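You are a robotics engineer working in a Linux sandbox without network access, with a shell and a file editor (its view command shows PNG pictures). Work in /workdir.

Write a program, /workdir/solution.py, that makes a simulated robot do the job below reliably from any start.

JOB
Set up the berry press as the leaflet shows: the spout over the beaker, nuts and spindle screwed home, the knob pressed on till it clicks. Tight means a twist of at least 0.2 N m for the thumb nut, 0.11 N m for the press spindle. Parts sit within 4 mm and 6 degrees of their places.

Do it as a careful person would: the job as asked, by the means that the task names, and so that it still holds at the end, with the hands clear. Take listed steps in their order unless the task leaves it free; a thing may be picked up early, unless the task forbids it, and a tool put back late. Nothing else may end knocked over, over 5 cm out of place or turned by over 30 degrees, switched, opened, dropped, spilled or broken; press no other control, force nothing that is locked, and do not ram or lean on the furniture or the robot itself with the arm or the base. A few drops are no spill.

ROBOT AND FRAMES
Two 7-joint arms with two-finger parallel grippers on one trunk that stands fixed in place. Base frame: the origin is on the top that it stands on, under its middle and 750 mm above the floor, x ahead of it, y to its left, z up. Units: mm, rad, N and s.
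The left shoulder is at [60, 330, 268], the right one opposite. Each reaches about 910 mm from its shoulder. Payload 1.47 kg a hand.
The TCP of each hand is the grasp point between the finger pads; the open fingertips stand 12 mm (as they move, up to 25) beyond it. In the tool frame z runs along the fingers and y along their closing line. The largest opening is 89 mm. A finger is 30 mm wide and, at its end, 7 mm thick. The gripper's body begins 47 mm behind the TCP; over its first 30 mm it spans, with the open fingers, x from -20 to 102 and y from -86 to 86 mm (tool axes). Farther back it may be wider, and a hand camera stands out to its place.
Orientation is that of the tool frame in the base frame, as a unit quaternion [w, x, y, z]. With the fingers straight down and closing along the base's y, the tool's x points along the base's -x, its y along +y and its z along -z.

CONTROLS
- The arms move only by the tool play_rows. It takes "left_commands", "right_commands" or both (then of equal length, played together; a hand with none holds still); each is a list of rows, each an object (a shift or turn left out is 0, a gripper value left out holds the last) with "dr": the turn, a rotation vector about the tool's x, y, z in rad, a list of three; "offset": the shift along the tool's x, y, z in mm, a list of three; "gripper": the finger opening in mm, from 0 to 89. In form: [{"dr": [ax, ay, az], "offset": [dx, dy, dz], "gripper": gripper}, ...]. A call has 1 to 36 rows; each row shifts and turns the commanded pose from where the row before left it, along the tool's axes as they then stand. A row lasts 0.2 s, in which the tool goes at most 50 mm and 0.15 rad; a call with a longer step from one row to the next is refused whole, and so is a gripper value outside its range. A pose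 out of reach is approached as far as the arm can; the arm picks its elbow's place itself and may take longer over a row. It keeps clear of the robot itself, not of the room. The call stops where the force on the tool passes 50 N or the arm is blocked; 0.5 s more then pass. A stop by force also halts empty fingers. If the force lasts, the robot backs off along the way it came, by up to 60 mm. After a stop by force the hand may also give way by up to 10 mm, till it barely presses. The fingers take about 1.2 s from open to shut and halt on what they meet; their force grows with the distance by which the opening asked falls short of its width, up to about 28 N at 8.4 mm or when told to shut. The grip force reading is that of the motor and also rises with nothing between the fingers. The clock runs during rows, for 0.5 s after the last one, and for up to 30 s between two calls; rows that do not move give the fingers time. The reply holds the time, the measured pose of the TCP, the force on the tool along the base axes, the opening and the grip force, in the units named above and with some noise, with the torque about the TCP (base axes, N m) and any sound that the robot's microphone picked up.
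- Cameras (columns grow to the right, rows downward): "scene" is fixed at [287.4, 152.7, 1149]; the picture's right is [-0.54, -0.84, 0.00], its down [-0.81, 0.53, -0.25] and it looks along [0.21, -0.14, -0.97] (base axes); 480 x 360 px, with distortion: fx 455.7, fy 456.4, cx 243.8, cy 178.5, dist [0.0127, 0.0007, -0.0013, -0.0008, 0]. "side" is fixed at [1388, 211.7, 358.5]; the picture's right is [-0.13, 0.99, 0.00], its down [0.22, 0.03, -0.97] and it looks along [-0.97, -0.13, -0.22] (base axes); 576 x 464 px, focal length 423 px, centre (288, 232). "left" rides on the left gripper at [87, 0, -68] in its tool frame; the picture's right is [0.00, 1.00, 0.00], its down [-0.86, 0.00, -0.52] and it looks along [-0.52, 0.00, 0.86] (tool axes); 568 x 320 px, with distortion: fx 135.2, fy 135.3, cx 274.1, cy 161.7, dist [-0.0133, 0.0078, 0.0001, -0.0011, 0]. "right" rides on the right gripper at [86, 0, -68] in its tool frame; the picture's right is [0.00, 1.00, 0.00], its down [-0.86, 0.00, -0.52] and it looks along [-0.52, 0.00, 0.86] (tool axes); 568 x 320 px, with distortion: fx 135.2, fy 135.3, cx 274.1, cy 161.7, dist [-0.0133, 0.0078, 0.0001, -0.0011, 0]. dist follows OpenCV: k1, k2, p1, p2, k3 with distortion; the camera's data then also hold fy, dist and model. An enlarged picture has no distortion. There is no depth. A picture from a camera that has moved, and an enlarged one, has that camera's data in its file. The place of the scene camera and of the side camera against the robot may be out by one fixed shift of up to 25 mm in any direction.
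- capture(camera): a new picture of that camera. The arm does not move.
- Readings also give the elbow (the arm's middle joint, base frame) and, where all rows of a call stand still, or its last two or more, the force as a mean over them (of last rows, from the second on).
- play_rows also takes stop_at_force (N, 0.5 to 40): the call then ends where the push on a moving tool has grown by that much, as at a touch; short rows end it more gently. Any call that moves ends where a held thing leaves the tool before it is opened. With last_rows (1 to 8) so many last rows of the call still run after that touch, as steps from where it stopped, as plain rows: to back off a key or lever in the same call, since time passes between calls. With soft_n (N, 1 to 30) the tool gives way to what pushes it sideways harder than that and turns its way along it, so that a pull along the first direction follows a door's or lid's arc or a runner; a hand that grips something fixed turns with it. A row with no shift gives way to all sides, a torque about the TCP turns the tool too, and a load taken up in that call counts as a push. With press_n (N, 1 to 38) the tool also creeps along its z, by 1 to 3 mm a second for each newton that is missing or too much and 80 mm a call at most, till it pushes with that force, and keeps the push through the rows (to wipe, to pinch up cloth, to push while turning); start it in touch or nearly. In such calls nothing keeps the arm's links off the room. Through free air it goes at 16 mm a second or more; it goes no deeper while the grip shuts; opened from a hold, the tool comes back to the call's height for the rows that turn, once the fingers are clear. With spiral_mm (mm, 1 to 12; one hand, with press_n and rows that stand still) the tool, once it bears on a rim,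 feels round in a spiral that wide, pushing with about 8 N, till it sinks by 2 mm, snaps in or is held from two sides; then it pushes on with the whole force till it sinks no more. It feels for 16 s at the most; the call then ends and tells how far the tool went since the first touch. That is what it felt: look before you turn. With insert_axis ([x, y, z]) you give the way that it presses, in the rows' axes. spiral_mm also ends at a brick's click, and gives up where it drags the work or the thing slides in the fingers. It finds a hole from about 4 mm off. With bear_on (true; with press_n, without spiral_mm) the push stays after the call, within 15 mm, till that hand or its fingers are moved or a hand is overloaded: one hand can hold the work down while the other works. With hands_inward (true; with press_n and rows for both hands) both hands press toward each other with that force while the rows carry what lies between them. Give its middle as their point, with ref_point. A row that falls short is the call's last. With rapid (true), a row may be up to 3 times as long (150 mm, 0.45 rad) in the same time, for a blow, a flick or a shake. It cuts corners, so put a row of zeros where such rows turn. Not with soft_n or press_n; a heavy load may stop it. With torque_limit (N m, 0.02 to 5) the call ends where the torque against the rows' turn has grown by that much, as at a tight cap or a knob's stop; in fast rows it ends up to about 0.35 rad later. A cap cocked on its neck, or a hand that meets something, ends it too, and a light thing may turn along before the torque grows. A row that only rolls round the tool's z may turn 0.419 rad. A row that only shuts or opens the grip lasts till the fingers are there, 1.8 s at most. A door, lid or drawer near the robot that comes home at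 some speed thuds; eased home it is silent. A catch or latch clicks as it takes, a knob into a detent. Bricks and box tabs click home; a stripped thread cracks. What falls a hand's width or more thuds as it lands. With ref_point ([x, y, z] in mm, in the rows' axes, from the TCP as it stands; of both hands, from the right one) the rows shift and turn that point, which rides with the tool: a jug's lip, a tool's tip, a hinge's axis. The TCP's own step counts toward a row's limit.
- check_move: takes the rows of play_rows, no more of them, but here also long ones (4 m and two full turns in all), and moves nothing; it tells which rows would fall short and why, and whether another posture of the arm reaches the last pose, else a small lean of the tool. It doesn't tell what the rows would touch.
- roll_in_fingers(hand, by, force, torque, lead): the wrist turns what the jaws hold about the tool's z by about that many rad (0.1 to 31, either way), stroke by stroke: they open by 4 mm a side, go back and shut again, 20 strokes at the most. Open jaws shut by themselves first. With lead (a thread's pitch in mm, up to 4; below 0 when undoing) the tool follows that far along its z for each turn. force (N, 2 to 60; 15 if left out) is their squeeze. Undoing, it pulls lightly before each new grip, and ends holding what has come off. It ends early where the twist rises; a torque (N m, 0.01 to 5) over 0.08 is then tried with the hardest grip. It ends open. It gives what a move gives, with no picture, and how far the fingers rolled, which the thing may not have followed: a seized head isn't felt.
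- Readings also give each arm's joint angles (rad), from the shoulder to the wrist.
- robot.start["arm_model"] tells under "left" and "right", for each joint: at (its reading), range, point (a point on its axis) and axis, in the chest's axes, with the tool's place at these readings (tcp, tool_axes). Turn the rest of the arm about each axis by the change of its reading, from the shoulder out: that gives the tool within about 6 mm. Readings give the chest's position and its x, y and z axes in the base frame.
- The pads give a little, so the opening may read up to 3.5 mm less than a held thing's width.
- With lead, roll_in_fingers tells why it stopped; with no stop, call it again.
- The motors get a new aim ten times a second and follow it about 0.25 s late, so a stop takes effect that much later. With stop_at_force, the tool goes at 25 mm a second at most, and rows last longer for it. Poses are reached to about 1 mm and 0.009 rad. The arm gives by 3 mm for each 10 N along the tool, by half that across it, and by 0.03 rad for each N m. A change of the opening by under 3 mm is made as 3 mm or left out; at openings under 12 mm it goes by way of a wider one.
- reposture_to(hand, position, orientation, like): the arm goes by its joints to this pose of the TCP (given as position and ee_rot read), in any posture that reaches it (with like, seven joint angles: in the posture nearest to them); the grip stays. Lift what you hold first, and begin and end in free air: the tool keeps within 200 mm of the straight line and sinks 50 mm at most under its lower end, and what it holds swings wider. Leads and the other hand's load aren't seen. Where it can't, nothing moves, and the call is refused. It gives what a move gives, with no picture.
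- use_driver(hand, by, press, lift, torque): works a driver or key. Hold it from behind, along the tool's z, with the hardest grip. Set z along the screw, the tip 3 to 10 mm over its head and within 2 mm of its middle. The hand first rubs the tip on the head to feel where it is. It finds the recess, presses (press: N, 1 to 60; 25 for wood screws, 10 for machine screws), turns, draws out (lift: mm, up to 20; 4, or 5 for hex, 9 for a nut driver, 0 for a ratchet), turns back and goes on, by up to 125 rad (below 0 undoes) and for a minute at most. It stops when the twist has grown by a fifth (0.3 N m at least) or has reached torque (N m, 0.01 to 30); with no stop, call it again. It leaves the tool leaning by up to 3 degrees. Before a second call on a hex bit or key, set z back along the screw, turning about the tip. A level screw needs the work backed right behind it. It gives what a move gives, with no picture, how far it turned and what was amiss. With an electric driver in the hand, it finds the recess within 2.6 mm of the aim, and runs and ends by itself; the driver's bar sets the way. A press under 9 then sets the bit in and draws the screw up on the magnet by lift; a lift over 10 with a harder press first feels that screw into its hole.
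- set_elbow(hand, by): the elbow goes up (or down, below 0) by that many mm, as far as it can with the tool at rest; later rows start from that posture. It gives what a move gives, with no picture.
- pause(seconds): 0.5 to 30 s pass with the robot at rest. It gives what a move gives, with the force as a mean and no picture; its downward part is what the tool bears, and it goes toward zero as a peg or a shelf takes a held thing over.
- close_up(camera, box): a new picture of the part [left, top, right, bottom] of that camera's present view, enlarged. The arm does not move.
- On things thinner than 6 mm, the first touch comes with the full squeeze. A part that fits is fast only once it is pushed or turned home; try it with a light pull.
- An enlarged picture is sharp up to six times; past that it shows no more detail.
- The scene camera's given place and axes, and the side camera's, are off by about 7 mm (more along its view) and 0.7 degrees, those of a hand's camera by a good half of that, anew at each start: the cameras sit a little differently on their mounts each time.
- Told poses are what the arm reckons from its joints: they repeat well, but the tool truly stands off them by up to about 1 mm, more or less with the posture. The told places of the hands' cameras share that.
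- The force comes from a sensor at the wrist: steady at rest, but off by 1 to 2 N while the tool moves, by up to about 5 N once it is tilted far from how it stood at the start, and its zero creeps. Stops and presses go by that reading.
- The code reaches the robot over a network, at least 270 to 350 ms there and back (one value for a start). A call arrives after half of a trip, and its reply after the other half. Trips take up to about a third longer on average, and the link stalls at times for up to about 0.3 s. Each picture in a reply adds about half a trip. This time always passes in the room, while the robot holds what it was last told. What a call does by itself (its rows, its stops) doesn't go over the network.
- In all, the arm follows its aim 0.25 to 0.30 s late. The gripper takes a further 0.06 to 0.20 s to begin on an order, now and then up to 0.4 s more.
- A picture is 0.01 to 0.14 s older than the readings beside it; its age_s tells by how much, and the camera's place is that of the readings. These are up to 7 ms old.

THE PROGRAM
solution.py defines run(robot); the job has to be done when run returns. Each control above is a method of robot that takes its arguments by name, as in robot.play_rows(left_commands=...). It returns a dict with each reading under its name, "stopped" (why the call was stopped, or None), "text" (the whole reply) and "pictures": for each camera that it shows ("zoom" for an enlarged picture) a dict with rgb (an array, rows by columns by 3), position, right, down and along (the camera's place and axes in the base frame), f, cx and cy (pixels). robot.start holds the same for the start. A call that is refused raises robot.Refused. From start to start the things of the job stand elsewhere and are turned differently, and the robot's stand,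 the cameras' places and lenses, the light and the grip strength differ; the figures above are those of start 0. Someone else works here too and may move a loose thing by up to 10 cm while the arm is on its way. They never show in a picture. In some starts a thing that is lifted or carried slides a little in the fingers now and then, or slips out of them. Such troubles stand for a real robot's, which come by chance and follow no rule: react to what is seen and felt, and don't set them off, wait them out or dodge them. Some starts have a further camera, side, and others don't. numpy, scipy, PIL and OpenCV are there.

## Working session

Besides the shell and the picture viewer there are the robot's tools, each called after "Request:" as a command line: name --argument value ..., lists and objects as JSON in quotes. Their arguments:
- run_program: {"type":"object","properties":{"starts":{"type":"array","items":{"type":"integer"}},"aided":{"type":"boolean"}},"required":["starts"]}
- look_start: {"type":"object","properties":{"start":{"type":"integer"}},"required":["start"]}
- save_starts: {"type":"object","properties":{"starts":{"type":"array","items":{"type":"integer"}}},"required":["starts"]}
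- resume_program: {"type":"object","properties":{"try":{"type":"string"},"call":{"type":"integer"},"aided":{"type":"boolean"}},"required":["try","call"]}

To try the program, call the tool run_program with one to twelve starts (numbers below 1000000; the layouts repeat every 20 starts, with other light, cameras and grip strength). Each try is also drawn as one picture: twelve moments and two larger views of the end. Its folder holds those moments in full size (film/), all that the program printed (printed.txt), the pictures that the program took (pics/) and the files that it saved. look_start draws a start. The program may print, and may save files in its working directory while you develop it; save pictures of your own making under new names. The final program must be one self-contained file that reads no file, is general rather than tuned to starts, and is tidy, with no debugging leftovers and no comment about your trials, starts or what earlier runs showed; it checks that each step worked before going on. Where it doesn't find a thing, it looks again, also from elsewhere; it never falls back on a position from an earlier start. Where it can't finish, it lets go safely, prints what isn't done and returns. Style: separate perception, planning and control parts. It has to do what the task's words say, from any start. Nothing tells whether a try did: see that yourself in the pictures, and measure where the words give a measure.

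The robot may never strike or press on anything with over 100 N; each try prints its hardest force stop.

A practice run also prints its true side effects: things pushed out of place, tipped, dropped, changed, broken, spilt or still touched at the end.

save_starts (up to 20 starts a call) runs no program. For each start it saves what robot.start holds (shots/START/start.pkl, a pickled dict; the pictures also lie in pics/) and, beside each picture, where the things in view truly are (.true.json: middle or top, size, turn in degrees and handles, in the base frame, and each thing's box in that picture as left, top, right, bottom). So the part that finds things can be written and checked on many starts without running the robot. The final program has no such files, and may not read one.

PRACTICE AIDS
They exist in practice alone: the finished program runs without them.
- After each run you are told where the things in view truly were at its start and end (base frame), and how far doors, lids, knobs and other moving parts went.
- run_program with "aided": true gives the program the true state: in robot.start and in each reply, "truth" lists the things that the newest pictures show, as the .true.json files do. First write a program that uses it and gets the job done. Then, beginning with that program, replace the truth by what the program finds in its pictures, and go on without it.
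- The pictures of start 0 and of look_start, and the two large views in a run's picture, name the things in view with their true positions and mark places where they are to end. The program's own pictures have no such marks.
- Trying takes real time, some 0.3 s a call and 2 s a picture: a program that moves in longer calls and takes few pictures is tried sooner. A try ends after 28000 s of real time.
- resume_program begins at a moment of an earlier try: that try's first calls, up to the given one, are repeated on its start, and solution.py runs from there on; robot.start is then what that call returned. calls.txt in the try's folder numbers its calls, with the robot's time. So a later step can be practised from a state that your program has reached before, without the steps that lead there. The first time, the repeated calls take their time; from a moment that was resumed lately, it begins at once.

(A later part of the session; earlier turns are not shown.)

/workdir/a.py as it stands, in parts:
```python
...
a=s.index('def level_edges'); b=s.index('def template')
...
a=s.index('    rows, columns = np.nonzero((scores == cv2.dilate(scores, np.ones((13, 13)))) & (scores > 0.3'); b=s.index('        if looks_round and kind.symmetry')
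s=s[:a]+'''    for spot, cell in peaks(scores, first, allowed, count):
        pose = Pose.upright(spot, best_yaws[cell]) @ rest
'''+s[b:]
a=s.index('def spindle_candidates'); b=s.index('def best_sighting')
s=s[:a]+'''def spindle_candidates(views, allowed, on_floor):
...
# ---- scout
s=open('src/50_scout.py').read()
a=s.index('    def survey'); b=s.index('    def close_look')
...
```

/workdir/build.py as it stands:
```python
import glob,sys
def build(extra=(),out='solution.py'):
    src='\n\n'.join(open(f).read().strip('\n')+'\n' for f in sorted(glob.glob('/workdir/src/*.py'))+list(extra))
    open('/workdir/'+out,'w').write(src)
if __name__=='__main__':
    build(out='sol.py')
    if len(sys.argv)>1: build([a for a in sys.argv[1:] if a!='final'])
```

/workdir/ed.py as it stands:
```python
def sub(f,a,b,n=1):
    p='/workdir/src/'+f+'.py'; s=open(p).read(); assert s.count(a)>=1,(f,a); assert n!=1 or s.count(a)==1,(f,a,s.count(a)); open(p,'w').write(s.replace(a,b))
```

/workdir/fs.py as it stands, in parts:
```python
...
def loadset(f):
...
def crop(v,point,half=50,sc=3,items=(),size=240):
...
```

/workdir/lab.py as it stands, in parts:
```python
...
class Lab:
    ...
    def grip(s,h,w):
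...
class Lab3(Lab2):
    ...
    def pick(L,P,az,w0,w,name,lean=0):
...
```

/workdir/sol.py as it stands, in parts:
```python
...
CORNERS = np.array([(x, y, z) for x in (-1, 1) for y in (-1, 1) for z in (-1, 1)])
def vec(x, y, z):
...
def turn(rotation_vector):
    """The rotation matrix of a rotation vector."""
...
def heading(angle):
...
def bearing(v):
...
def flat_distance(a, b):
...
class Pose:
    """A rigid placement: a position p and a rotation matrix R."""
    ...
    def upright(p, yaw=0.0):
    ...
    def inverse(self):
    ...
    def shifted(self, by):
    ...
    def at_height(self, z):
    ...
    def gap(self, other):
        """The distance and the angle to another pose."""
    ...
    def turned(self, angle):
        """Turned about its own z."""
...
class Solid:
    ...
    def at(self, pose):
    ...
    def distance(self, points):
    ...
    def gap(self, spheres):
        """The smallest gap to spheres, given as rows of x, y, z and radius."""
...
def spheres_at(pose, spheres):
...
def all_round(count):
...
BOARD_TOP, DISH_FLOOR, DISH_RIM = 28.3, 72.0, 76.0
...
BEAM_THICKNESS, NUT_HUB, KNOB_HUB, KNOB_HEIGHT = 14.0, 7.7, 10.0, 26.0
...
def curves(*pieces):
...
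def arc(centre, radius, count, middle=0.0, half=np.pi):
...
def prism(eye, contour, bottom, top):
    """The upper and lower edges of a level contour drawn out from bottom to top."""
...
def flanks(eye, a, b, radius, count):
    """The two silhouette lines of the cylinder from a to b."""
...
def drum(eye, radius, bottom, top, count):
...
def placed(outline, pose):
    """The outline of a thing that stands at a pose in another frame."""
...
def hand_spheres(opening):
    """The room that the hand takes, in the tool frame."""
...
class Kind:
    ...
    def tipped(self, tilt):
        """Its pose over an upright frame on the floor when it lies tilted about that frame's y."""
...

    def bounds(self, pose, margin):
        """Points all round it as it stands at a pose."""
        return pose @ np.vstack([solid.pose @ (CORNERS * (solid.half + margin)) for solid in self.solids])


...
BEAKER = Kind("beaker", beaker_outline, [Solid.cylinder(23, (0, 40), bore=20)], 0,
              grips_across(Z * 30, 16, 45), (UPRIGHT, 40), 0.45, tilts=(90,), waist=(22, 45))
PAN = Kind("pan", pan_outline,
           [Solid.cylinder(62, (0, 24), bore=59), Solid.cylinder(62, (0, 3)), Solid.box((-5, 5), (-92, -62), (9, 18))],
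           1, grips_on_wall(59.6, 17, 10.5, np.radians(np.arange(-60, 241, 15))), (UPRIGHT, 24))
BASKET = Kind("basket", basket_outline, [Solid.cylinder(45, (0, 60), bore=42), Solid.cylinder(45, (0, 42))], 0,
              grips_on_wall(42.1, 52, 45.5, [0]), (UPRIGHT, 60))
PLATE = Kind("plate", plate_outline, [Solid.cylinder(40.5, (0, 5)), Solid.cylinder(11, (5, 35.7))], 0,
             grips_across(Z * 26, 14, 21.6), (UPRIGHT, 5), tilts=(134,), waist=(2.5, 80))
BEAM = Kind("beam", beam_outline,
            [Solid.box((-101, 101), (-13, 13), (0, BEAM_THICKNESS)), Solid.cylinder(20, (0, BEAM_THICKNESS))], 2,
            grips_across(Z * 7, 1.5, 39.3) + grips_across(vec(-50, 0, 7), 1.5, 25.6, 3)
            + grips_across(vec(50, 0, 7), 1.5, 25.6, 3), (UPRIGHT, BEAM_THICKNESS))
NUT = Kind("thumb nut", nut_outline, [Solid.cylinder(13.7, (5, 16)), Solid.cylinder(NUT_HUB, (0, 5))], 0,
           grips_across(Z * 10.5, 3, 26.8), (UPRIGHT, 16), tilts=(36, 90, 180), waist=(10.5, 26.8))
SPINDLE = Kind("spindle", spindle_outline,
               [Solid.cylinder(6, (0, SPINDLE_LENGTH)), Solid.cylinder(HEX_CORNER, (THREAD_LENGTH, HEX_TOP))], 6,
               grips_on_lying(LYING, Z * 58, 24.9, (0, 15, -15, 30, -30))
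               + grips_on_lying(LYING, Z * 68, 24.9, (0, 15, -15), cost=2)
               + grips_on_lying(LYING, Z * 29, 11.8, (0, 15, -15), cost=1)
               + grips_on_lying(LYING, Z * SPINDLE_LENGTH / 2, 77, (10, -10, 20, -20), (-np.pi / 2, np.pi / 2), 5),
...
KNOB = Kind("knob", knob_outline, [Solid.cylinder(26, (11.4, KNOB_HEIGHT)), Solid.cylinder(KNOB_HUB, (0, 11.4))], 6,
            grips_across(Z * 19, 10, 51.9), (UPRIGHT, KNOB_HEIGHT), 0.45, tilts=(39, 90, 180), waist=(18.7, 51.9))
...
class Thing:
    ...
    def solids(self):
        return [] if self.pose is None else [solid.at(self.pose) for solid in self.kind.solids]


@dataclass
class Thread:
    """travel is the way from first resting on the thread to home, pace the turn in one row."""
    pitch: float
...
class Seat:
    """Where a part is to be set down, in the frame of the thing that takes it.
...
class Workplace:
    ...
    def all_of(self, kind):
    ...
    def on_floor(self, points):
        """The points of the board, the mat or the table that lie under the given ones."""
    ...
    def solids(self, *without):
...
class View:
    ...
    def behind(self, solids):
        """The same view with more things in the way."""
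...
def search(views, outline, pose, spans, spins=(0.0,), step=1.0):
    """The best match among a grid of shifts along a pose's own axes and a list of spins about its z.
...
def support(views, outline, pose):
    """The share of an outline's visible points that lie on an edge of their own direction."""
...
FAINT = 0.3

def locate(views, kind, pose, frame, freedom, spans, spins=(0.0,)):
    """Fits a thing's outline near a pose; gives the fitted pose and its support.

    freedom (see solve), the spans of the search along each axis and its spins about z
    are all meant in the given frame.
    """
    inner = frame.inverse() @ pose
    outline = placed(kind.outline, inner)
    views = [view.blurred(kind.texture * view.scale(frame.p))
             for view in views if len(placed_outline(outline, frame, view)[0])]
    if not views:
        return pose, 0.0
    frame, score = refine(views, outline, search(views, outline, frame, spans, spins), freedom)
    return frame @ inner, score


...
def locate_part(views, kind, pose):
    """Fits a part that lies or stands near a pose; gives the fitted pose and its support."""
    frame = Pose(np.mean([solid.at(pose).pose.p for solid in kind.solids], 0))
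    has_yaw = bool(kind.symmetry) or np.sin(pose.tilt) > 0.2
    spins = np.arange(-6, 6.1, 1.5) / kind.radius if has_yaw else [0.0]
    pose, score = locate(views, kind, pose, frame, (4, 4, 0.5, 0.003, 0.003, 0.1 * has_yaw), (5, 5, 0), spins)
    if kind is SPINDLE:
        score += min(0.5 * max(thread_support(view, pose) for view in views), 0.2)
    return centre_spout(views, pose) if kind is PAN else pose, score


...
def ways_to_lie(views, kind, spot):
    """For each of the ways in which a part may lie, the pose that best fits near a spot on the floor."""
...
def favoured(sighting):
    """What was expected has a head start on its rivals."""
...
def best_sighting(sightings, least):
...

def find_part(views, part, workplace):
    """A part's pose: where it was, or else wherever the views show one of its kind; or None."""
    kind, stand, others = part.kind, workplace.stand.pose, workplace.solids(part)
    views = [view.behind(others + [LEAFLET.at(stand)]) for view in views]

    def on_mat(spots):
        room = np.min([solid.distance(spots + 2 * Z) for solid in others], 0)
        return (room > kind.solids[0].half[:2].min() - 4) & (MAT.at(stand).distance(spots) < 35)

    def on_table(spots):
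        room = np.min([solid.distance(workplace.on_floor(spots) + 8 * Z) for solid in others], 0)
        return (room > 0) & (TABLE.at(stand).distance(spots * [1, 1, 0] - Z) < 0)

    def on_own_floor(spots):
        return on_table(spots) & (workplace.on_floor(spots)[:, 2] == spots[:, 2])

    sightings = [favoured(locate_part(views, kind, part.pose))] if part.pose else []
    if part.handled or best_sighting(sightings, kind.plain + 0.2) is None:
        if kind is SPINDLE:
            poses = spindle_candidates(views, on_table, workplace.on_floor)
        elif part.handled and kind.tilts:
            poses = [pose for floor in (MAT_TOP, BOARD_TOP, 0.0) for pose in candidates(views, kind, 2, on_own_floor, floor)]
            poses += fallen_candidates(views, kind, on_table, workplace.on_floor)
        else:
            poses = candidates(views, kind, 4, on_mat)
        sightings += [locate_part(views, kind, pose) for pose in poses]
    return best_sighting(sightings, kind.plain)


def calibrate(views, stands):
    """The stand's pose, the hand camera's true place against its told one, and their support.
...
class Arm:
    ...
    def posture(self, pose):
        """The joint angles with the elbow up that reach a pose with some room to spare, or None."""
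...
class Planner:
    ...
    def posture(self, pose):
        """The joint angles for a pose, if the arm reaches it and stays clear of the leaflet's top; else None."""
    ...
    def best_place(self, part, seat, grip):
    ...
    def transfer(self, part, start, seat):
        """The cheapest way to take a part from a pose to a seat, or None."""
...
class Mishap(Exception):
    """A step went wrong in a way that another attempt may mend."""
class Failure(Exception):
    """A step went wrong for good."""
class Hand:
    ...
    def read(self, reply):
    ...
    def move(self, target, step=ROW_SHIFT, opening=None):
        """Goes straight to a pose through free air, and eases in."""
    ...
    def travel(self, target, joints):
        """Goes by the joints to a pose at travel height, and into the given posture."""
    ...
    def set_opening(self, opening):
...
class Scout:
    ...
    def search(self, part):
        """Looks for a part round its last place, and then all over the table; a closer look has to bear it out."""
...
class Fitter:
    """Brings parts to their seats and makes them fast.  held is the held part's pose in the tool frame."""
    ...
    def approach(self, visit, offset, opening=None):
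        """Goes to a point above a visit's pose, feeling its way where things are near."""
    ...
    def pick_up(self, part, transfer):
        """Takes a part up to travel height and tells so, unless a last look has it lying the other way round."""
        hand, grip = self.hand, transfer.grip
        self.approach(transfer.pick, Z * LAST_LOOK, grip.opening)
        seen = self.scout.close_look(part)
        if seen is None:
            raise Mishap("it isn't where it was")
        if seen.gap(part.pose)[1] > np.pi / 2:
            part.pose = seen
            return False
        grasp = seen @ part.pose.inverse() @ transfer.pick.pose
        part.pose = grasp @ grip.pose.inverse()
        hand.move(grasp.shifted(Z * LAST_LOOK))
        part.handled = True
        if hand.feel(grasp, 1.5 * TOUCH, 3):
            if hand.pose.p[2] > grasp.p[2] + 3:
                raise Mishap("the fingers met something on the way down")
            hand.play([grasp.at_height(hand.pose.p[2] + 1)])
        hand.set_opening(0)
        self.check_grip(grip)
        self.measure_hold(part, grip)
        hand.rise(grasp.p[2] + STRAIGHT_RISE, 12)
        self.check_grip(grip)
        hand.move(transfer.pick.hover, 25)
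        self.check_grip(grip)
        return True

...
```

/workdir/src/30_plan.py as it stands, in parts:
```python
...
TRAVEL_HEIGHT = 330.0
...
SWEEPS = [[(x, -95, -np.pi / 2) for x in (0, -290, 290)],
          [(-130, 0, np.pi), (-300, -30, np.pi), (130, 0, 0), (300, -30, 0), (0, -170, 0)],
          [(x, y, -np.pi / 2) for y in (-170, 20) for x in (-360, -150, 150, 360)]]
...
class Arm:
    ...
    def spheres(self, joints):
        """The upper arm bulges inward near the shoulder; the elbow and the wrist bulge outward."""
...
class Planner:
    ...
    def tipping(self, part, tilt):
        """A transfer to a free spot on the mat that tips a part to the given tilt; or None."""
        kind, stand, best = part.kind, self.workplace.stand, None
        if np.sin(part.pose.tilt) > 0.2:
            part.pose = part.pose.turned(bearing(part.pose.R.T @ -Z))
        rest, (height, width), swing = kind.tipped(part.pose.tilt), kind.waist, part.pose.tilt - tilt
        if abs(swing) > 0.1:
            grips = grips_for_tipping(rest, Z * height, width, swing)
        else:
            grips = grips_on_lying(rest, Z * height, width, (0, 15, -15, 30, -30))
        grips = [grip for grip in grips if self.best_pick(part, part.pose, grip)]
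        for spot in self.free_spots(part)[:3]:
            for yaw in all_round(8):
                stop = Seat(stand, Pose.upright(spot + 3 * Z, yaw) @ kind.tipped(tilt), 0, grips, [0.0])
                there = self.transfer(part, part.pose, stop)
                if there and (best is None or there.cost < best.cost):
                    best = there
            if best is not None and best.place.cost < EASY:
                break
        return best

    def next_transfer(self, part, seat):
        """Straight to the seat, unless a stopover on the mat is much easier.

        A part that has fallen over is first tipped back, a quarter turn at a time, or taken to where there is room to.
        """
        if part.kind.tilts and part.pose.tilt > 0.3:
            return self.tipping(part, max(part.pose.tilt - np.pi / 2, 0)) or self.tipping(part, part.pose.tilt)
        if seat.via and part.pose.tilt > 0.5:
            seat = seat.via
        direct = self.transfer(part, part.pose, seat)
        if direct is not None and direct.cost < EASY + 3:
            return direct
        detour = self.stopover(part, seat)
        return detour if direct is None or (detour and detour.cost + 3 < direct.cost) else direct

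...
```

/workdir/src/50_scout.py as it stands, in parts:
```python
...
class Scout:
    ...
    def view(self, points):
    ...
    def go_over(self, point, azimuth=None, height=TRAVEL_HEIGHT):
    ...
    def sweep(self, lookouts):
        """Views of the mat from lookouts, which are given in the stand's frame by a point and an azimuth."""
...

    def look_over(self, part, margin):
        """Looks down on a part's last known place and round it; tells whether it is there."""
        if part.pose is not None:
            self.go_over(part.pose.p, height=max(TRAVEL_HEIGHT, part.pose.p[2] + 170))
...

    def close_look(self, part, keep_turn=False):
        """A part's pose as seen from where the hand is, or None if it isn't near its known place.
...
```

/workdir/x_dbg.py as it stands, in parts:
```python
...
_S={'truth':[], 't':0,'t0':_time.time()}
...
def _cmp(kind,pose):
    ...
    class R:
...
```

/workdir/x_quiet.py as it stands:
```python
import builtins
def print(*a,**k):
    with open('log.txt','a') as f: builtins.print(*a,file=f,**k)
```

```bash
cd /workdir; cat > t8.py <<'E'
from fs import *
rows=[]
for f in sorted(glob.glob(f'runs/033*/set_knob*.pkl')):
    W,part,V,t=loadset(f); k=part.kind; c=np.array(t['centre']); spot=W.on_floor(c+[5,-4,0])
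    vs=[v.behind(W.solids(part)) for v in V[1:]]
    r=[locate_part(vs,k,p) for p in ways_to_lie(vs,k,spot)]
    b=max(r,key=lambda x:x[1]); print(b[0]@(Z*13)-c,[round(support([v],k.outline,b[0]),2) for v in vs])
    rows.append(np.hstack([crop(v,c,40,3,[(k.outline,b[0])],size=260) for v in vs]))
cv2.imwrite('tmp/a.png',np.hstack([np.vstack(rows[:3]),np.vstack(rows[3:6])]))
E
python3 t8.py
```

```text
[3.03 0.52 0.97] [0.33, 0.24, 0.22]
[-0.07 -0.08  0.85] [0.61, 0.17, 0.18]
[-3.45 -1.13  0.43] [0.47, 0.18, 0.3]
[ 0.99 -1.74  0.94] [0.57, 0.34, 0.17]
[-0.5   0.2  -0.45] [0.65, 0.43, 0.67]
[ 0.23 -0.79  1.23] [0.49, 0.16, 0.5]
```

View /workdir/tmp/a.png

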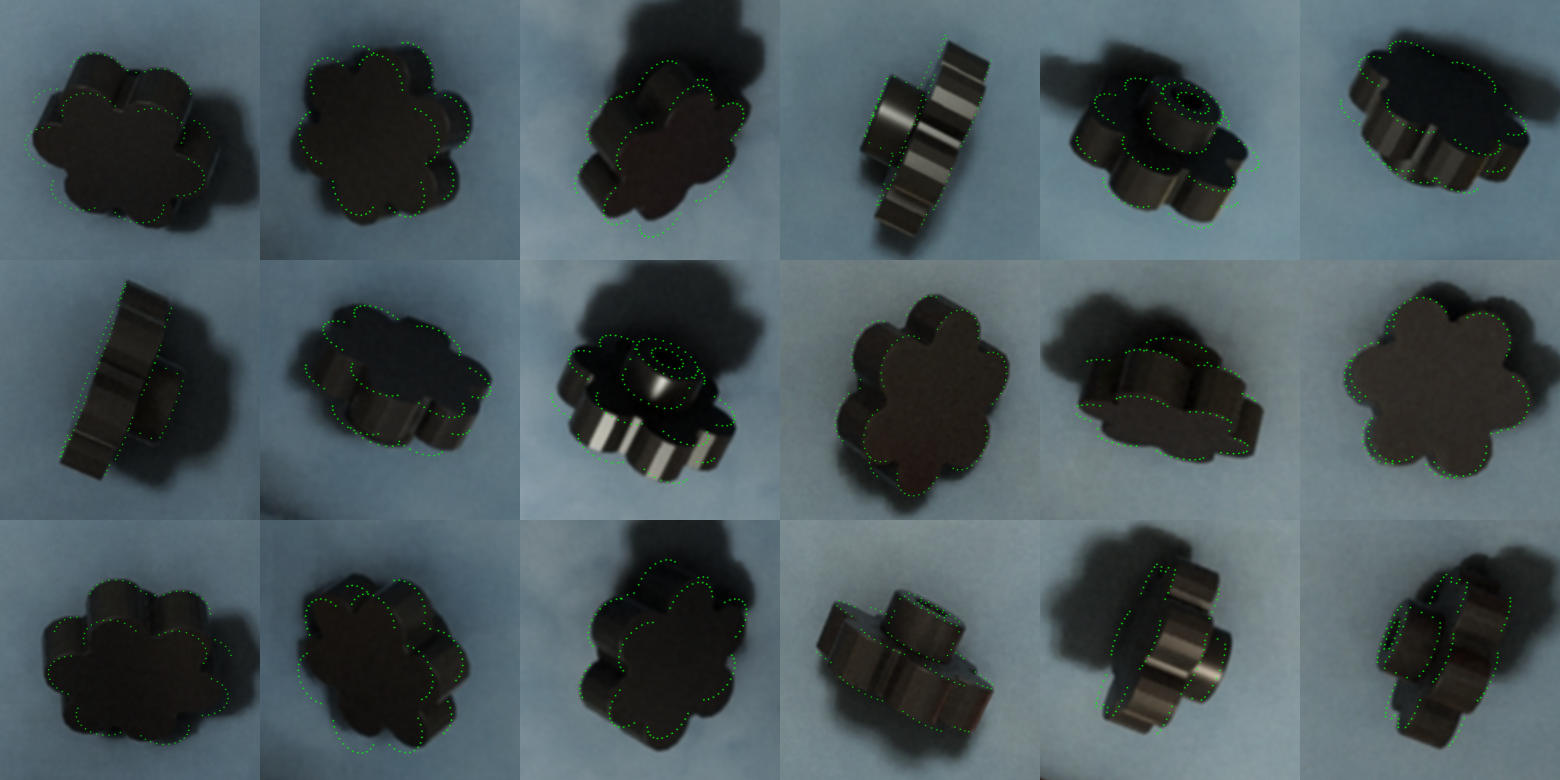

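```bash
cd /workdir; python3 - <<'E'
from ed import sub
sub('17_things','turn(Y * tilt)).turned(self.notch)','turn(Y * tilt))')
sub('17_things','''    @property
    def notch(self):
        """The turn from a lobe to the notch beside it: a lobed thing comes to rest on two lobes."""
        return np.pi / self.symmetry if self.symmetry else 0.0

''','')
sub('25_find','''        spins = all_round(36) if tilt % 180 else np.arange(0, 2 * np.pi / (kind.symmetry or 100), 0.1)
        rest = kind.tipped(np.radians(tilt))
        yield search(sharpest, placed(kind.outline, rest), Pose(spot), (16, 16, 0), spins, 2.0) @ rest
''','''        yaws = all_round(36) if tilt % 180 else np.arange(0, 2 * np.pi / (kind.symmetry or 100), 0.1)
        for roll in np.array([0.5, -0.5]) * np.pi / kind.symmetry if tilt % 180 and kind.symmetry else [0.0]:
            rest = kind.tipped(np.radians(tilt)).turned(roll)
            yield search(sharpest, placed(kind.outline, rest), Pose(spot), (16, 16, 0), yaws, 2.0) @ rest
''')
sub('15_shapes','''    edges = curves(prism(eye, star, 11.4, KNOB_HEIGHT), drum(eye, KNOB_HUB, 0, 11.4, 24), arc(0 * Z, 5.2, 16))
''','''    walls = [flanks(eye, 19 * heading(a) + Z * 11.4, 19 * heading(a) + Z * KNOB_HEIGHT, 8.5, 5) for a in all_round(6)]
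    edges = curves(prism(eye, star, 11.4, KNOB_HEIGHT), *walls, drum(eye, KNOB_HUB, 0, 11.4, 24), arc(0 * Z, 5.2, 16))
''')
E
python3 build.py; python3 t9.py knob; python3 t8.py
```

```text
24  39  | 0.50 0.35 0.43 0.26 0.25 0.34 ->   0 e4.2 | 0.32 0.31 0.59 0.18 0.20 0.24 ->  39 e0.7 | 0.21 0.24 0.48 0.14 0.10 0.13 ->  39 e0.7 13s
24  90  | 0.40 0.38 0.41 0.51 0.49 0.39 ->  90 e11.8 | 0.37 0.38 0.39 0.52 0.65 0.27 ->  90 e1.1 | 0.16 0.15 0.17 0.50 0.61 0.21 ->  90 e1.1 14s
24  39  | 0.39 0.47 0.40 0.27 0.26 0.28 ->  39 e1.6 | 0.27 0.55 0.30 0.14 0.16 0.21 ->  39 e1.2 | 0.20 0.48 0.23 0.11 0.13 0.15 ->  39 e1.2 13s
29  90  | 0.36 0.32 0.35 0.56 0.46 0.28 ->  90 e1.1 | 0.29 0.22 0.22 0.75 0.62 0.27 ->  90 e1.3 | 0.17 0.21 0.16 0.68 0.58 0.14 ->  90 e0.7 13s
31  39  | 0.51 0.55 0.59 0.27 0.31 0.44 ->  39 e1.3 | 0.44 0.39 0.61 0.22 0.20 0.31 ->  39 e1.4 | 0.26 0.31 0.50 0.13 0.14 0.17 ->  39 e1.3 13s
31  90  | 0.35 0.42 0.35 0.37 0.40 0.24 ->  39 e14.0 | 0.27 0.34 0.26 0.39 0.62 0.28 ->  90 e1.3 | 0.16 0.16 0.17 0.29 0.49 0.15 ->  90 e0.9 13s
[0.53 0.3  0.35] [0.58, 0.41, 0.46]
[0.23 0.59 0.88] [0.7, 0.47, 0.65]
[-0.78 -0.61  0.6 ] [0.53, 0.42, 0.49]
[-0.47 -0.55  0.2 ] [0.72, 0.69, 0.64]
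[ 0.48 -1.18  0.1 ] [0.61, 0.3, 0.6]
[ 0.27 -0.57  0.58] [0.6, 0.29, 0.53]
```

View /workdir/tmp/a.png

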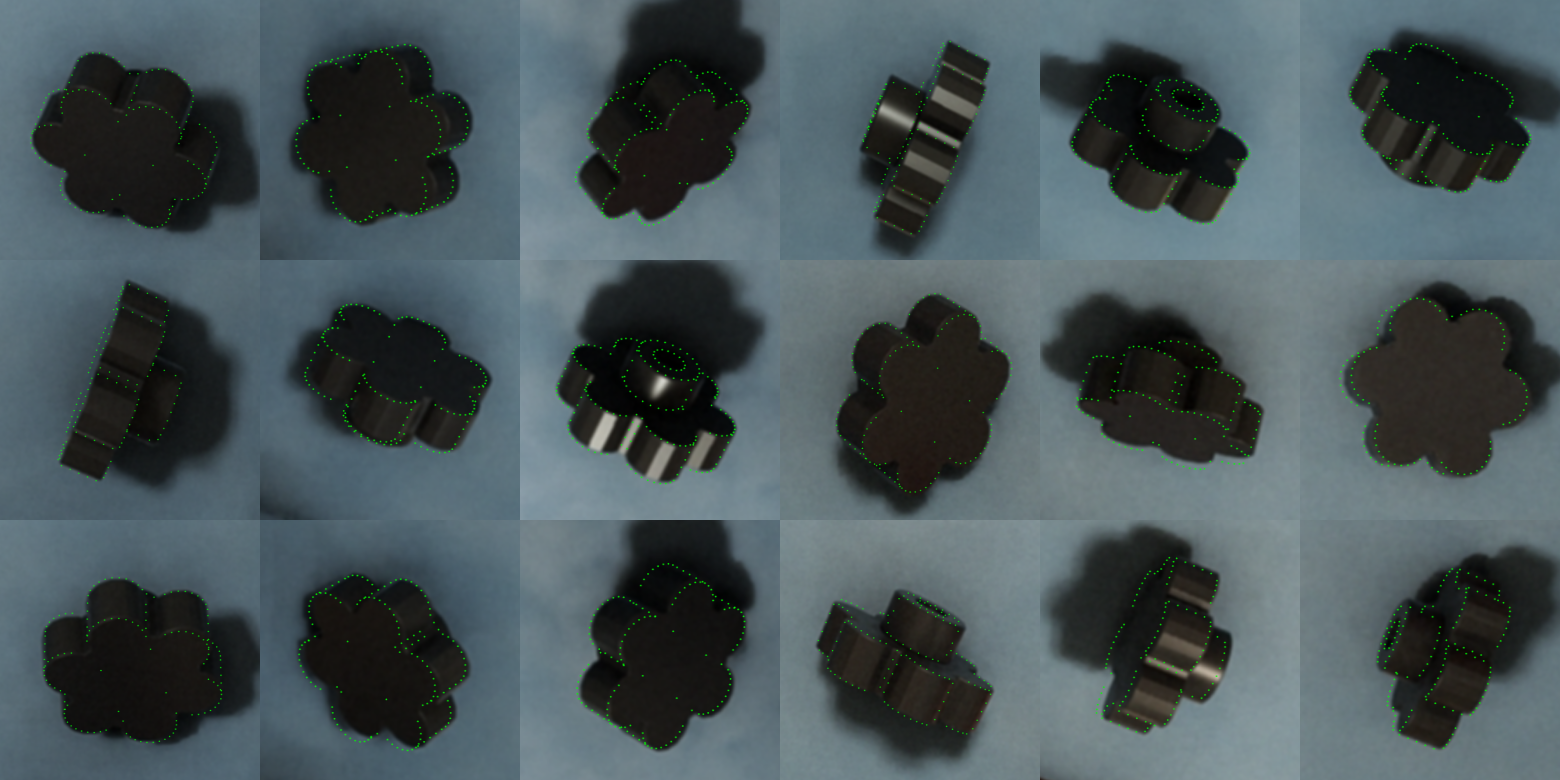

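```bash
cd /workdir; python3 - <<'E'
from ed import sub
# --- things
sub('17_things','''    def bounds(self, pose, margin):''','''    def middle(self, pose):
        return pose @ np.mean([solid.pose.p for solid in self.solids], 0)

    def bounds(self, pose, margin):''')
sub('17_things','''        return [] if self.pose is None else [solid.at(self.pose) for solid in self.kind.solids]
''','''        return [] if self.pose is None else [solid.at(self.pose) for solid in self.kind.solids]

    @property
    def overturned(self):
        return bool(self.kind.tilts) and self.pose.tilt > 0.5
''')
# --- find
sub('25_find','def locate(views, kind, pose, frame, freedom, spans, spins=(0.0,)):','def locate(views, kind, pose, frame, freedom, spans, spins=(0.0,), step=1.0):')
sub('25_find','search(views, outline, frame, spans, spins), freedom)','search(views, outline, frame, spans, spins, step), freedom)')
sub('25_find','    frame = Pose(np.mean([solid.at(pose).pose.p for solid in kind.solids], 0))\n','    frame = Pose(kind.middle(pose))\n')
sub('25_find','''def find_part(views, part, workplace):
    """A part's pose: where it was, or else wherever the views show one of its kind; or None."""''','''def sightings_of(views, part, workplace):
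    """The poses in which the views may show a part, each with its support: where it was, and else wherever."""''')
sub('25_find','''    return best_sighting(sightings, kind.plain)


def calibrate''','''    return sorted(sightings, key=lambda sighting: -sighting[1])


def find_part(views, part, workplace):
    return best_sighting(sightings_of(views, part, workplace), part.kind.plain)


def propped_up(views, kind, pose):
    """The sightings of a part near a level pose, but leaning on something."""
    level = Pose(kind.middle(pose))
    for lean in (0.12, 0.27):
        for angle in all_round(8):
            frame = Pose(level.p + Z * 0.7 * lean * kind.radius, turn(lean * heading(angle)))
            yield locate(views, kind, frame @ level.inverse() @ pose, frame,
                         (4, 4, 4, 0.08, 0.08, 0.05 * bool(kind.symmetry)), (14, 14, 8), step=2.0)


def confirm_part(views, part, pose, workplace):
    """How a part lies that was sighted near a pose, from views of several sides; None if it isn't there.

    A part on its head shows most of the edges of one on its feet, but not the other way round.
    """
    kind, views = part.kind, [view.behind(workplace.solids(part)) for view in views]
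    sightings = [locate_part(views, kind, pose)]
    if part.handled and kind.tilts:
        spot = workplace.on_floor(kind.middle(pose))
        sightings += [locate_part(views, kind, way) for way in ways_to_lie(views, kind, spot)]
    level = max(sightings, key=lambda sighting: sighting[1] + 0.1 * (sighting[0].tilt > 3))
    rivals = propped_up(views, kind, level[0]) if part.handled and level[1] < kind.plain + 0.1 else []
    return best_sighting([favoured(favoured(level)), *rivals], 0.85 * kind.plain)


def calibrate''')
# --- plan
sub('30_plan','''        if np.sin(part.pose.tilt) > 0.2:
            part.pose = part.pose.turned(bearing(part.pose.R.T @ -Z))
        rest, (height, width), swing = kind.tipped(part.pose.tilt), kind.waist, part.pose.tilt - tilt
''','''        roll = -bearing(part.pose.R.T @ -Z) if np.sin(part.pose.tilt) > 0.2 else 0.0
        rest, (height, width), swing = kind.tipped(part.pose.tilt).turned(roll), kind.waist, part.pose.tilt - tilt
''')
sub('30_plan','yaw) @ kind.tipped(tilt), 0, grips, [0.0])','yaw) @ kind.tipped(tilt).turned(roll), 0, grips, [0.0])')
sub('30_plan','        if part.kind.tilts and part.pose.tilt > 0.3:\n','        if part.overturned:\n')
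s=open('src/30_plan.py').read()
s+='''
    def side_lookouts(self, point):
        """Poses and postures from which the hand's camera sees a point at a slant, clear of the robot itself."""
        for azimuth in bearing(point - self.arm.shoulder) + np.array([1.6, -1.6, 0.0, 2.4, -2.4]):
            pose, joints = self.lookout(point + 170 * heading(azimuth), azimuth)
            if pose is not None and flat_distance(pose.p, point) > 90:
                room = np.vstack([self.arm.spheres(joints), spheres_at(pose, hand_spheres(89))])
                if min(solid.gap(room) for solid in self.workplace.robot_solids) > 20:
                    yield pose, joints
'''
open('src/30_plan.py','w').write(s)
# --- scout
s=open('src/50_scout.py').read()
a=s.index('    def look_over('); b=s.index('    def close_look(')
s=s[:a]+'''    def wider_and_wider(self, part):
        """Sets of views: round a part's last place, and then all over the table."""
        if part.pose is not None:
            self.go_over(part.pose.p, height=max(TRAVEL_HEIGHT, part.pose.p[2] + 170))
            yield [self.view(part.kind.bounds(part.pose, 110))]
        for lookouts in SWEEPS:
            views = self.sweep(lookouts)
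            for other in self.workplace.loose_parts:
                if other is not part:
                    other.pose = find_part(views, other, self.workplace) or other.pose
            yield views

    def examine(self, part, pose):
        """Looks at a sighted part from above and from two sides; gives how it lies, or None if it isn't there."""
        middle, bounds = part.kind.middle(pose), part.kind.bounds(pose, 25)
        self.go_over(middle, height=max(TRAVEL_HEIGHT, pose.p[2] + 170))
        views = [self.view(bounds)]
        for lookout in list(self.planner.side_lookouts(middle))[:2]:
            self.hand.travel(*lookout)
            views.append(self.view(bounds))
        return confirm_part(views, part, pose, self.workplace)

    def search(self, part):
        """Looks for a part, and examines the likeliest sightings till one is borne out."""
        for _ in range(2):
            empty = []
            for views in self.wider_and_wider(part):
                enough = len(empty) + 3
                for pose, score in sightings_of(views, part, self.workplace):
                    middle = part.kind.middle(pose)
                    if score > FAINT and len(empty) < enough and all(flat_distance(middle, spot) > 15 for spot in empty):
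                        part.pose = self.examine(part, pose)
                        if part.pose is not None:
                            return
                        empty.append(middle)
        raise Failure(f"the {part.kind.name} is nowhere to be seen")

'''+s[b:]
open('src/50_scout.py','w').write(s)
sub('60_job','''        seen = self.scout.close_look(part)
        if seen is None:
            raise Mishap("it isn't where it was")
''','''        seen = self.scout.close_look(part) or (part.pose if part.overturned else None)
        if seen is None:
            raise Mishap("it isn't where it was")
''')
E
python3 build.py; cat > t7.py <<'E'
from fs import *
import sys,sol
for f in sorted(glob.glob(f'runs/033*/set_{sys.argv[1]}*.pkl')):
    W,part,V,t=loadset(f); k=part.kind; c=np.array(t['centre']); t0=time.time()
    h={'knob':13,'thumb nut':8,'beaker':20,'plate':17.85,'basket':30,'spindle':38.5}[k.name]
    S=sightings_of(V[:1],part,W); spots=[]
    for p,s in S:
        m=k.middle(p)
        if s>FAINT and all(flat_distance(m,q[0])>15 for q in spots): spots.append((m,s,p))
    out=' '.join(f"{s:.2f}{'*' if flat_distance(m,c)<20 else ''}" for m,s,p in spots); t1=time.time()
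    near=[p for m,s,p in spots if flat_distance(m,c)<20]
    r=near and confirm_part(V[1:],part,near[0],W)
    res=r and '%3.0f e%s s%.2f'%(np.degrees(r.tilt),r@(Z*h)-c,support([v.behind(W.solids(part)) for v in V[1:]],k.outline,r))
    print(f[14:16],k.name,'%3d'%t['tilt'],out,'|',res,'%.0f+%.0fs'%(t1-t0,time.time()-t1),flush=True)
E
(python3 t7.py knob; python3 t7.py spindle; python3 t7.py basket ) > tmp/o1 2>&1 & (python3 t7.py nut; python3 t7.py beaker; python3 t7.py plate) > tmp/o2 2>&1; wait; cat tmp/o1 tmp/o2
```

```text
24 knob  39 0.51* 0.40* 0.31 |  39 e[-0.06  0.01  0.1 ] s0.47 16+14s
24 knob  90 0.63* 0.31 |  90 e[0.21 0.58 0.92] s0.61 15+8s
24 knob  39 0.47* |  39 e[-0.78 -0.56  0.57] s0.48 15+13s
29 knob  90 0.56* 0.35* 0.31 |  90 e[-0.47 -0.56  0.21] s0.69 14+8s
31 knob  39 0.59* 0.36 0.34 0.30 |  39 e[-0.27 -0.32 -0.53] s0.63 15+13s
31 knob  90 0.45* 0.42* 0.38 0.36 0.33 |  90 e[ 0.22 -0.6   0.47] s0.49 13+13s
20 spindle  85  | [] 4+0s
22 spindle  85  | [] 4+0s
24 spindle  85  | [] 4+0s
26 spindle  85 0.68* |  85 e[ 0.49  0.1  -0.7 ] s0.56 4+1s
29 spindle  84  | [] 4+0s
31 spindle  85 0.84* 0.57 |  85 e[ 0.61 -0.98 -1.14] s0.32 4+0s
20 basket   0 0.96* 0.34 |   0 e[ 0.28 -1.81 -0.33] s0.77 0+0s
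24 basket   0 0.86* |   0 e[ 0.04 -0.53 -0.51] s0.73 0+0s
20 thumb nut   0 1.05* 0.51 0.49 0.48 0.47 0.41 0.36 0.35 0.34 |   0 e[-1.36 -0.28 -0.28] s0.78 5+3s
20 thumb nut  90 0.49 0.45* 0.40 0.39 0.38 0.37 0.36 0.33 0.30 |  90 e[ 0.33 -0.82  0.81] s0.61 5+6s
22 thumb nut  90 0.63* 0.50 0.49 0.44 0.40 0.36 0.36 |  90 e[-0.1   0.16  1.07] s0.69 5+6s
22 thumb nut   0 1.01* 0.56 0.54 0.50 0.34 0.33 0.32 0.31 0.31 |   0 e[-0.59  0.86  0.42] s0.92 4+3s
24 thumb nut 180 0.95* 0.54 0.46 0.43 0.36 0.32 0.32 0.31 | 180 e[ 0.01 -0.08 -0.1 ] s0.80 5+2s
24 thumb nut   0 1.00* 0.53 0.49 0.44 0.42 0.41 0.39 0.31 |   0 e[-0.1  -0.01  0.15] s0.86 6+3s
26 thumb nut  90 0.74 0.63 0.57 0.55* 0.52 0.46 0.35* 0.34 0.34 |  90 e[-1.  -0.1  0.5] s0.62 5+5s
26 thumb nut 180 0.89* 0.66 0.47 0.44 0.44 0.41* 0.39 0.37 | 180 e[-1.07  0.18 -0.13] s0.83 5+3s
29 thumb nut 180 0.93* 0.52 0.50 0.47 0.45 0.31 | 180 e[-0.62  0.45 -0.23] s0.84 5+3s
29 thumb nut 180 0.92* 0.56 0.50 0.48 0.43 0.41* 0.40 | 180 e[-0.69  0.1   0.22] s0.83 5+2s
31 thumb nut   0 1.01* 0.53 0.49 0.36 0.34 |   0 e[ 0.44 -0.77 -0.22] s0.87 5+3s
31 thumb nut 180 0.92* 0.62 0.51 0.42 0.37 0.33 0.32 | 180 e[-0.09 -0.8  -0.12] s0.80 5+3s
20 beaker   0 0.74* 0.42 0.36 0.35 |   0 e[-1.21 -0.02 -0.02] s0.54 3+6s
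22 beaker   0 0.69* 0.39 0.38 0.33 0.31 |   0 e[0.97 0.61 0.5 ] s0.78 4+2s
24 beaker   0 0.60* 0.55 0.52 0.32 |   0 e[ 0.14 -0.22 -0.2 ] s0.58 4+2s
26 beaker   0 0.61* 0.48 0.36 0.34 0.32 |   0 e[-0.03  0.34  0.6 ] s0.75 3+2s
31 beaker   0 0.70* 0.42 0.38 0.37 0.36 0.34 |   0 e[-0.32 -0.32 -0.78] s0.60 3+1s
22 plate   0 1.07* 0.80 0.42 0.35 |   0 e[-0.57  0.6   0.66] s0.91 3+1s
24 plate   0 1.05* |   0 e[-0.09 -1.03 -0.02] s0.84 3+1s
26 plate   0 0.98* 0.50* 0.33 |   0 e[-0.83 -0.39  0.16] s0.88 2+1s
29 plate   0 1.04* |   0 e[-0.88  0.5   0.49] s0.91 3+1s
```

```bash
cd /workdir; python3 - <<'E'
from ed import sub
sub('25_find','''    return best_sighting([favoured(favoured(level)), *rivals], 0.85 * kind.plain)
''','''    return best_sighting([level, *[(rival, 0.85 * score) for rival, score in rivals]], 0.85 * kind.plain)
''')
sub('50_scout','''    def sweep(self, lookouts):
        """Views of the mat from lookouts, which are given in the stand's frame by a point and an azimuth."""
        stand, views = self.workplace.stand.pose, []
        for x, y, azimuth in lookouts:
            self.go_over(stand @ vec(x, y, 0), stand.yaw + azimuth)
            centre = Pose.upright(stand @ vec(x, y, 30), self.hand.aim.yaw)
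            views += [self.view(centre @ (CORNERS * (120, 170, 0) + X * ahead)) for ahead in (70, -150)]
        return views
''','''    def strips(self, point, aheads):
        """Views of strips of the table, each so far ahead of a point as the hand faces."""
        centre = Pose.upright(point, self.hand.aim.yaw).at_height(30)
        return [self.view(centre @ (CORNERS * (120, 170, 0) + X * ahead)) for ahead in aheads]

    def sweep(self, lookouts):
        """Views of the mat from lookouts, which are given in the stand's frame by a point and an azimuth."""
        stand, views = self.workplace.stand.pose, []
        for x, y, azimuth in lookouts:
            self.go_over(stand @ vec(x, y, 0), stand.yaw + azimuth)
            views += self.strips(stand @ vec(x, y, 0), (70, -150))
        return views
''')
sub('50_scout','''            self.go_over(part.pose.p, height=max(TRAVEL_HEIGHT, part.pose.p[2] + 170))
            yield [self.view(part.kind.bounds(part.pose, 110))]
''','''            self.go_over(part.pose.p, height=max(TRAVEL_HEIGHT, part.pose.p[2] + 170))
            yield [self.view(part.kind.bounds(part.pose, 45)), *self.strips(part.pose.p, (90, -90))]
''')
E
python3 build.py; cat > t6.py <<'E'
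from fs import *
import sys,sol
for f in sorted(glob.glob(f'runs/033*/set_spindle*.pkl')):
    W,part,V,t=loadset(f); k=part.kind; c=np.array(t['centre'])
    S=sightings_of(V[1:2],part,W); p=S[0][0]
    print(f[14:16],'%.2f'%S[0][1],[round(locate_part(vs,k,p)[1],2) for vs in (V[1:2],V[2:3],V[3:],V[1:])],confirm_part(V[1:],part,p,W) is not None,p@(Z*38.5)-c)
# false positives: wrong kind / empty spots
best=sol.best_sighting
def spy(s,l):
    s=list(s); print('%.2f/%.2f'%(s[0][1],max([x[1] for x in s[1:]],default=0)),end=' ',flush=True); return best(s,l)
sol.best_sighting=spy
for f in ['runs/033_start29/set_spindle0.pkl','runs/033_start24/set_basket5.pkl','runs/033_start26/set_plate1.pkl','runs/033_start22/set_beaker4.pkl','runs/033_start31/set_knob39.pkl','runs/033_start26/set_nut3.pkl']:
    W,part,V,t=loadset(f); part.pose=None; print('\n',f[14:],end=': ')
    for k in (NUT,BEAKER,KNOB):
        if k is part.kind: continue
        q=W.all_of(k)[0]; q.handled=True; print(k.name,end=' ')
        for d in ([0,0,0],[25,10,0]): confirm_part(V[1:],q,Pose(W.on_floor(np.array(t['centre'])+d)),W)
E
python3 t6.py
```

```text
20 0.80 [0.8, 0.78, 0.73, 0.67] True [-1.4  -1.67 -0.35]
22 0.90 [0.9, 0.78, 0.85, 0.83] True [ 0.73  1.07 -0.35]
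24 0.78 [0.78, 0.74, 0.76, 0.67] True [ 0.15 -1.94 -0.37]
26 1.03 [0.94, 0.78, 0.79, 0.83] True [ 0.29  0.04 -0.56]
29 0.86 [0.85, 0.75, 0.75, 0.78] True [-1.27  0.31 -1.33]
31 0.96 [0.84, 0.76, 0.81, 0.75] True [ 1.06 -1.4  -0.55]

 29/set_spindle0.pkl: thumb nut 0.39/0.39 0.46/0.39 beaker 0.27/0.28 0.24/0.23 knob 0.27/0.26 0.25/0.23 
 24/set_basket5.pkl: thumb nut 0.13/0.14 0.19/0.21 beaker 0.21/0.18 0.17/0.19 knob 0.10/0.11 0.09/0.11 
 26/set_plate1.pkl: thumb nut 0.28/0.31 0.14/0.16 beaker 0.19/0.16 0.15/0.17 knob 0.17/0.18 0.12/0.15 
 22/set_beaker4.pkl: thumb nut 0.20/0.17 0.20/0.17 knob 0.14/0.13 0.10/0.13 
 31/set_knob39.pkl: thumb nut 0.21/0.19 0.09/0.11 beaker 0.17/0.18 0.12/0.13 
 26/set_nut3.pkl: beaker 0.17/0.18 0.34/0.29 knob 0.13/0.18 0.09/0.08 
```

```bash
cd /workdir; cat > x_exp.py <<'E'
_pu=Fitter.pick_up
def _inj(self,part,transfer):
    hand,P,W=self.hand,self.planner,self.planner.workplace
    if _S['t']>2300: raise Failure('time cap')
    if 'rng' not in _S:
        _S['rng']=rng=np.random.default_rng(int(hand.robot.start['pictures']['scene']['f']*100))
        _S['todo']={KNOB:'drop',NUT:'drop',SPINDLE:'drop',[PAN,BASKET,BEAM][rng.integers(3)]:'lean',[BEAKER,PLATE][rng.integers(2)]:'drop'}
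    rng=_S['rng']; how=_S['todo'].get(part.kind)
    if not _pu(self,part,transfer): return False
    if how is None or _S['t']>1700: return True
    del _S['todo'][part.kind]
    if how=='lean':
        r=part.kind.solids[0].half[0]; spots=[vec(s*(112+.4*r),-85,BOARD_TOP+10) for s in (1,-1)]+[vec(s*70,-127-.4*r,BOARD_TOP+10) for s in (1,-1)]
        if part.kind is BEAM: spots=[vec(s*165,-100,BOARD_TOP+10) for s in (1,-1)]
        room=[min(so.distance((W.stand.pose@sp)[None]*[1,1,0]+20*Z)[0] for p in W.parts if p is not part for so in p.solids) for sp in spots]
        for k in np.argsort(room)[::-1]:
            seat=Seat(W.stand,Pose(spots[k]),0,[transfer.grip],[0.0,np.pi] if part.kind is BEAM else [0.0] if part.kind is PAN else all_round(24))
            place=P.best_place(part,seat,transfer.grip)
            if place: break
        else: return True
        self.approach(place,Z*0)
    else:
        hand.move(transfer.pick.pose.shifted(Z*rng.uniform(90,150)))
        if part.kind in (KNOB,PLATE,BEAKER):
            tilted=Pose(hand.aim.p,hand.aim.R@turn(Y*rng.choice([-1,1])*rng.uniform(.2,.5)))
            if P.posture(tilted) is not None: hand.move(tilted)
    hand.set_opening(transfer.grip.opening)
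    raise Mishap('INJECTED '+how)
Fitter.pick_up=_inj
_cp=confirm_part
def confirm_part(views,part,pose,W):
    r=_cp(views,part,pose,W); print('  CONFIRM',len(views),'at',pose.p,'->',r and (_cmp(part.kind,r),round(support([v.behind(W.solids(part)) for v in views],part.kind.outline,r),2))); return r
E
python3 build.py x_dbg.py x_quiet.py x_exp.py; python3 tp.py 0 3 4
```

```text
0 ndle STOP w12/24 lean 0 1.0+2.4+0.1 7.1s
3 beam  w39/54 lean 42 3.5+1.2+0.6 | ndle STOP w25/37 lean 0 0.0+0.2+0.4 5.9s
4 ndle STOP w25/37 lean 0 0.0+0.1+0.1 5.2s
```

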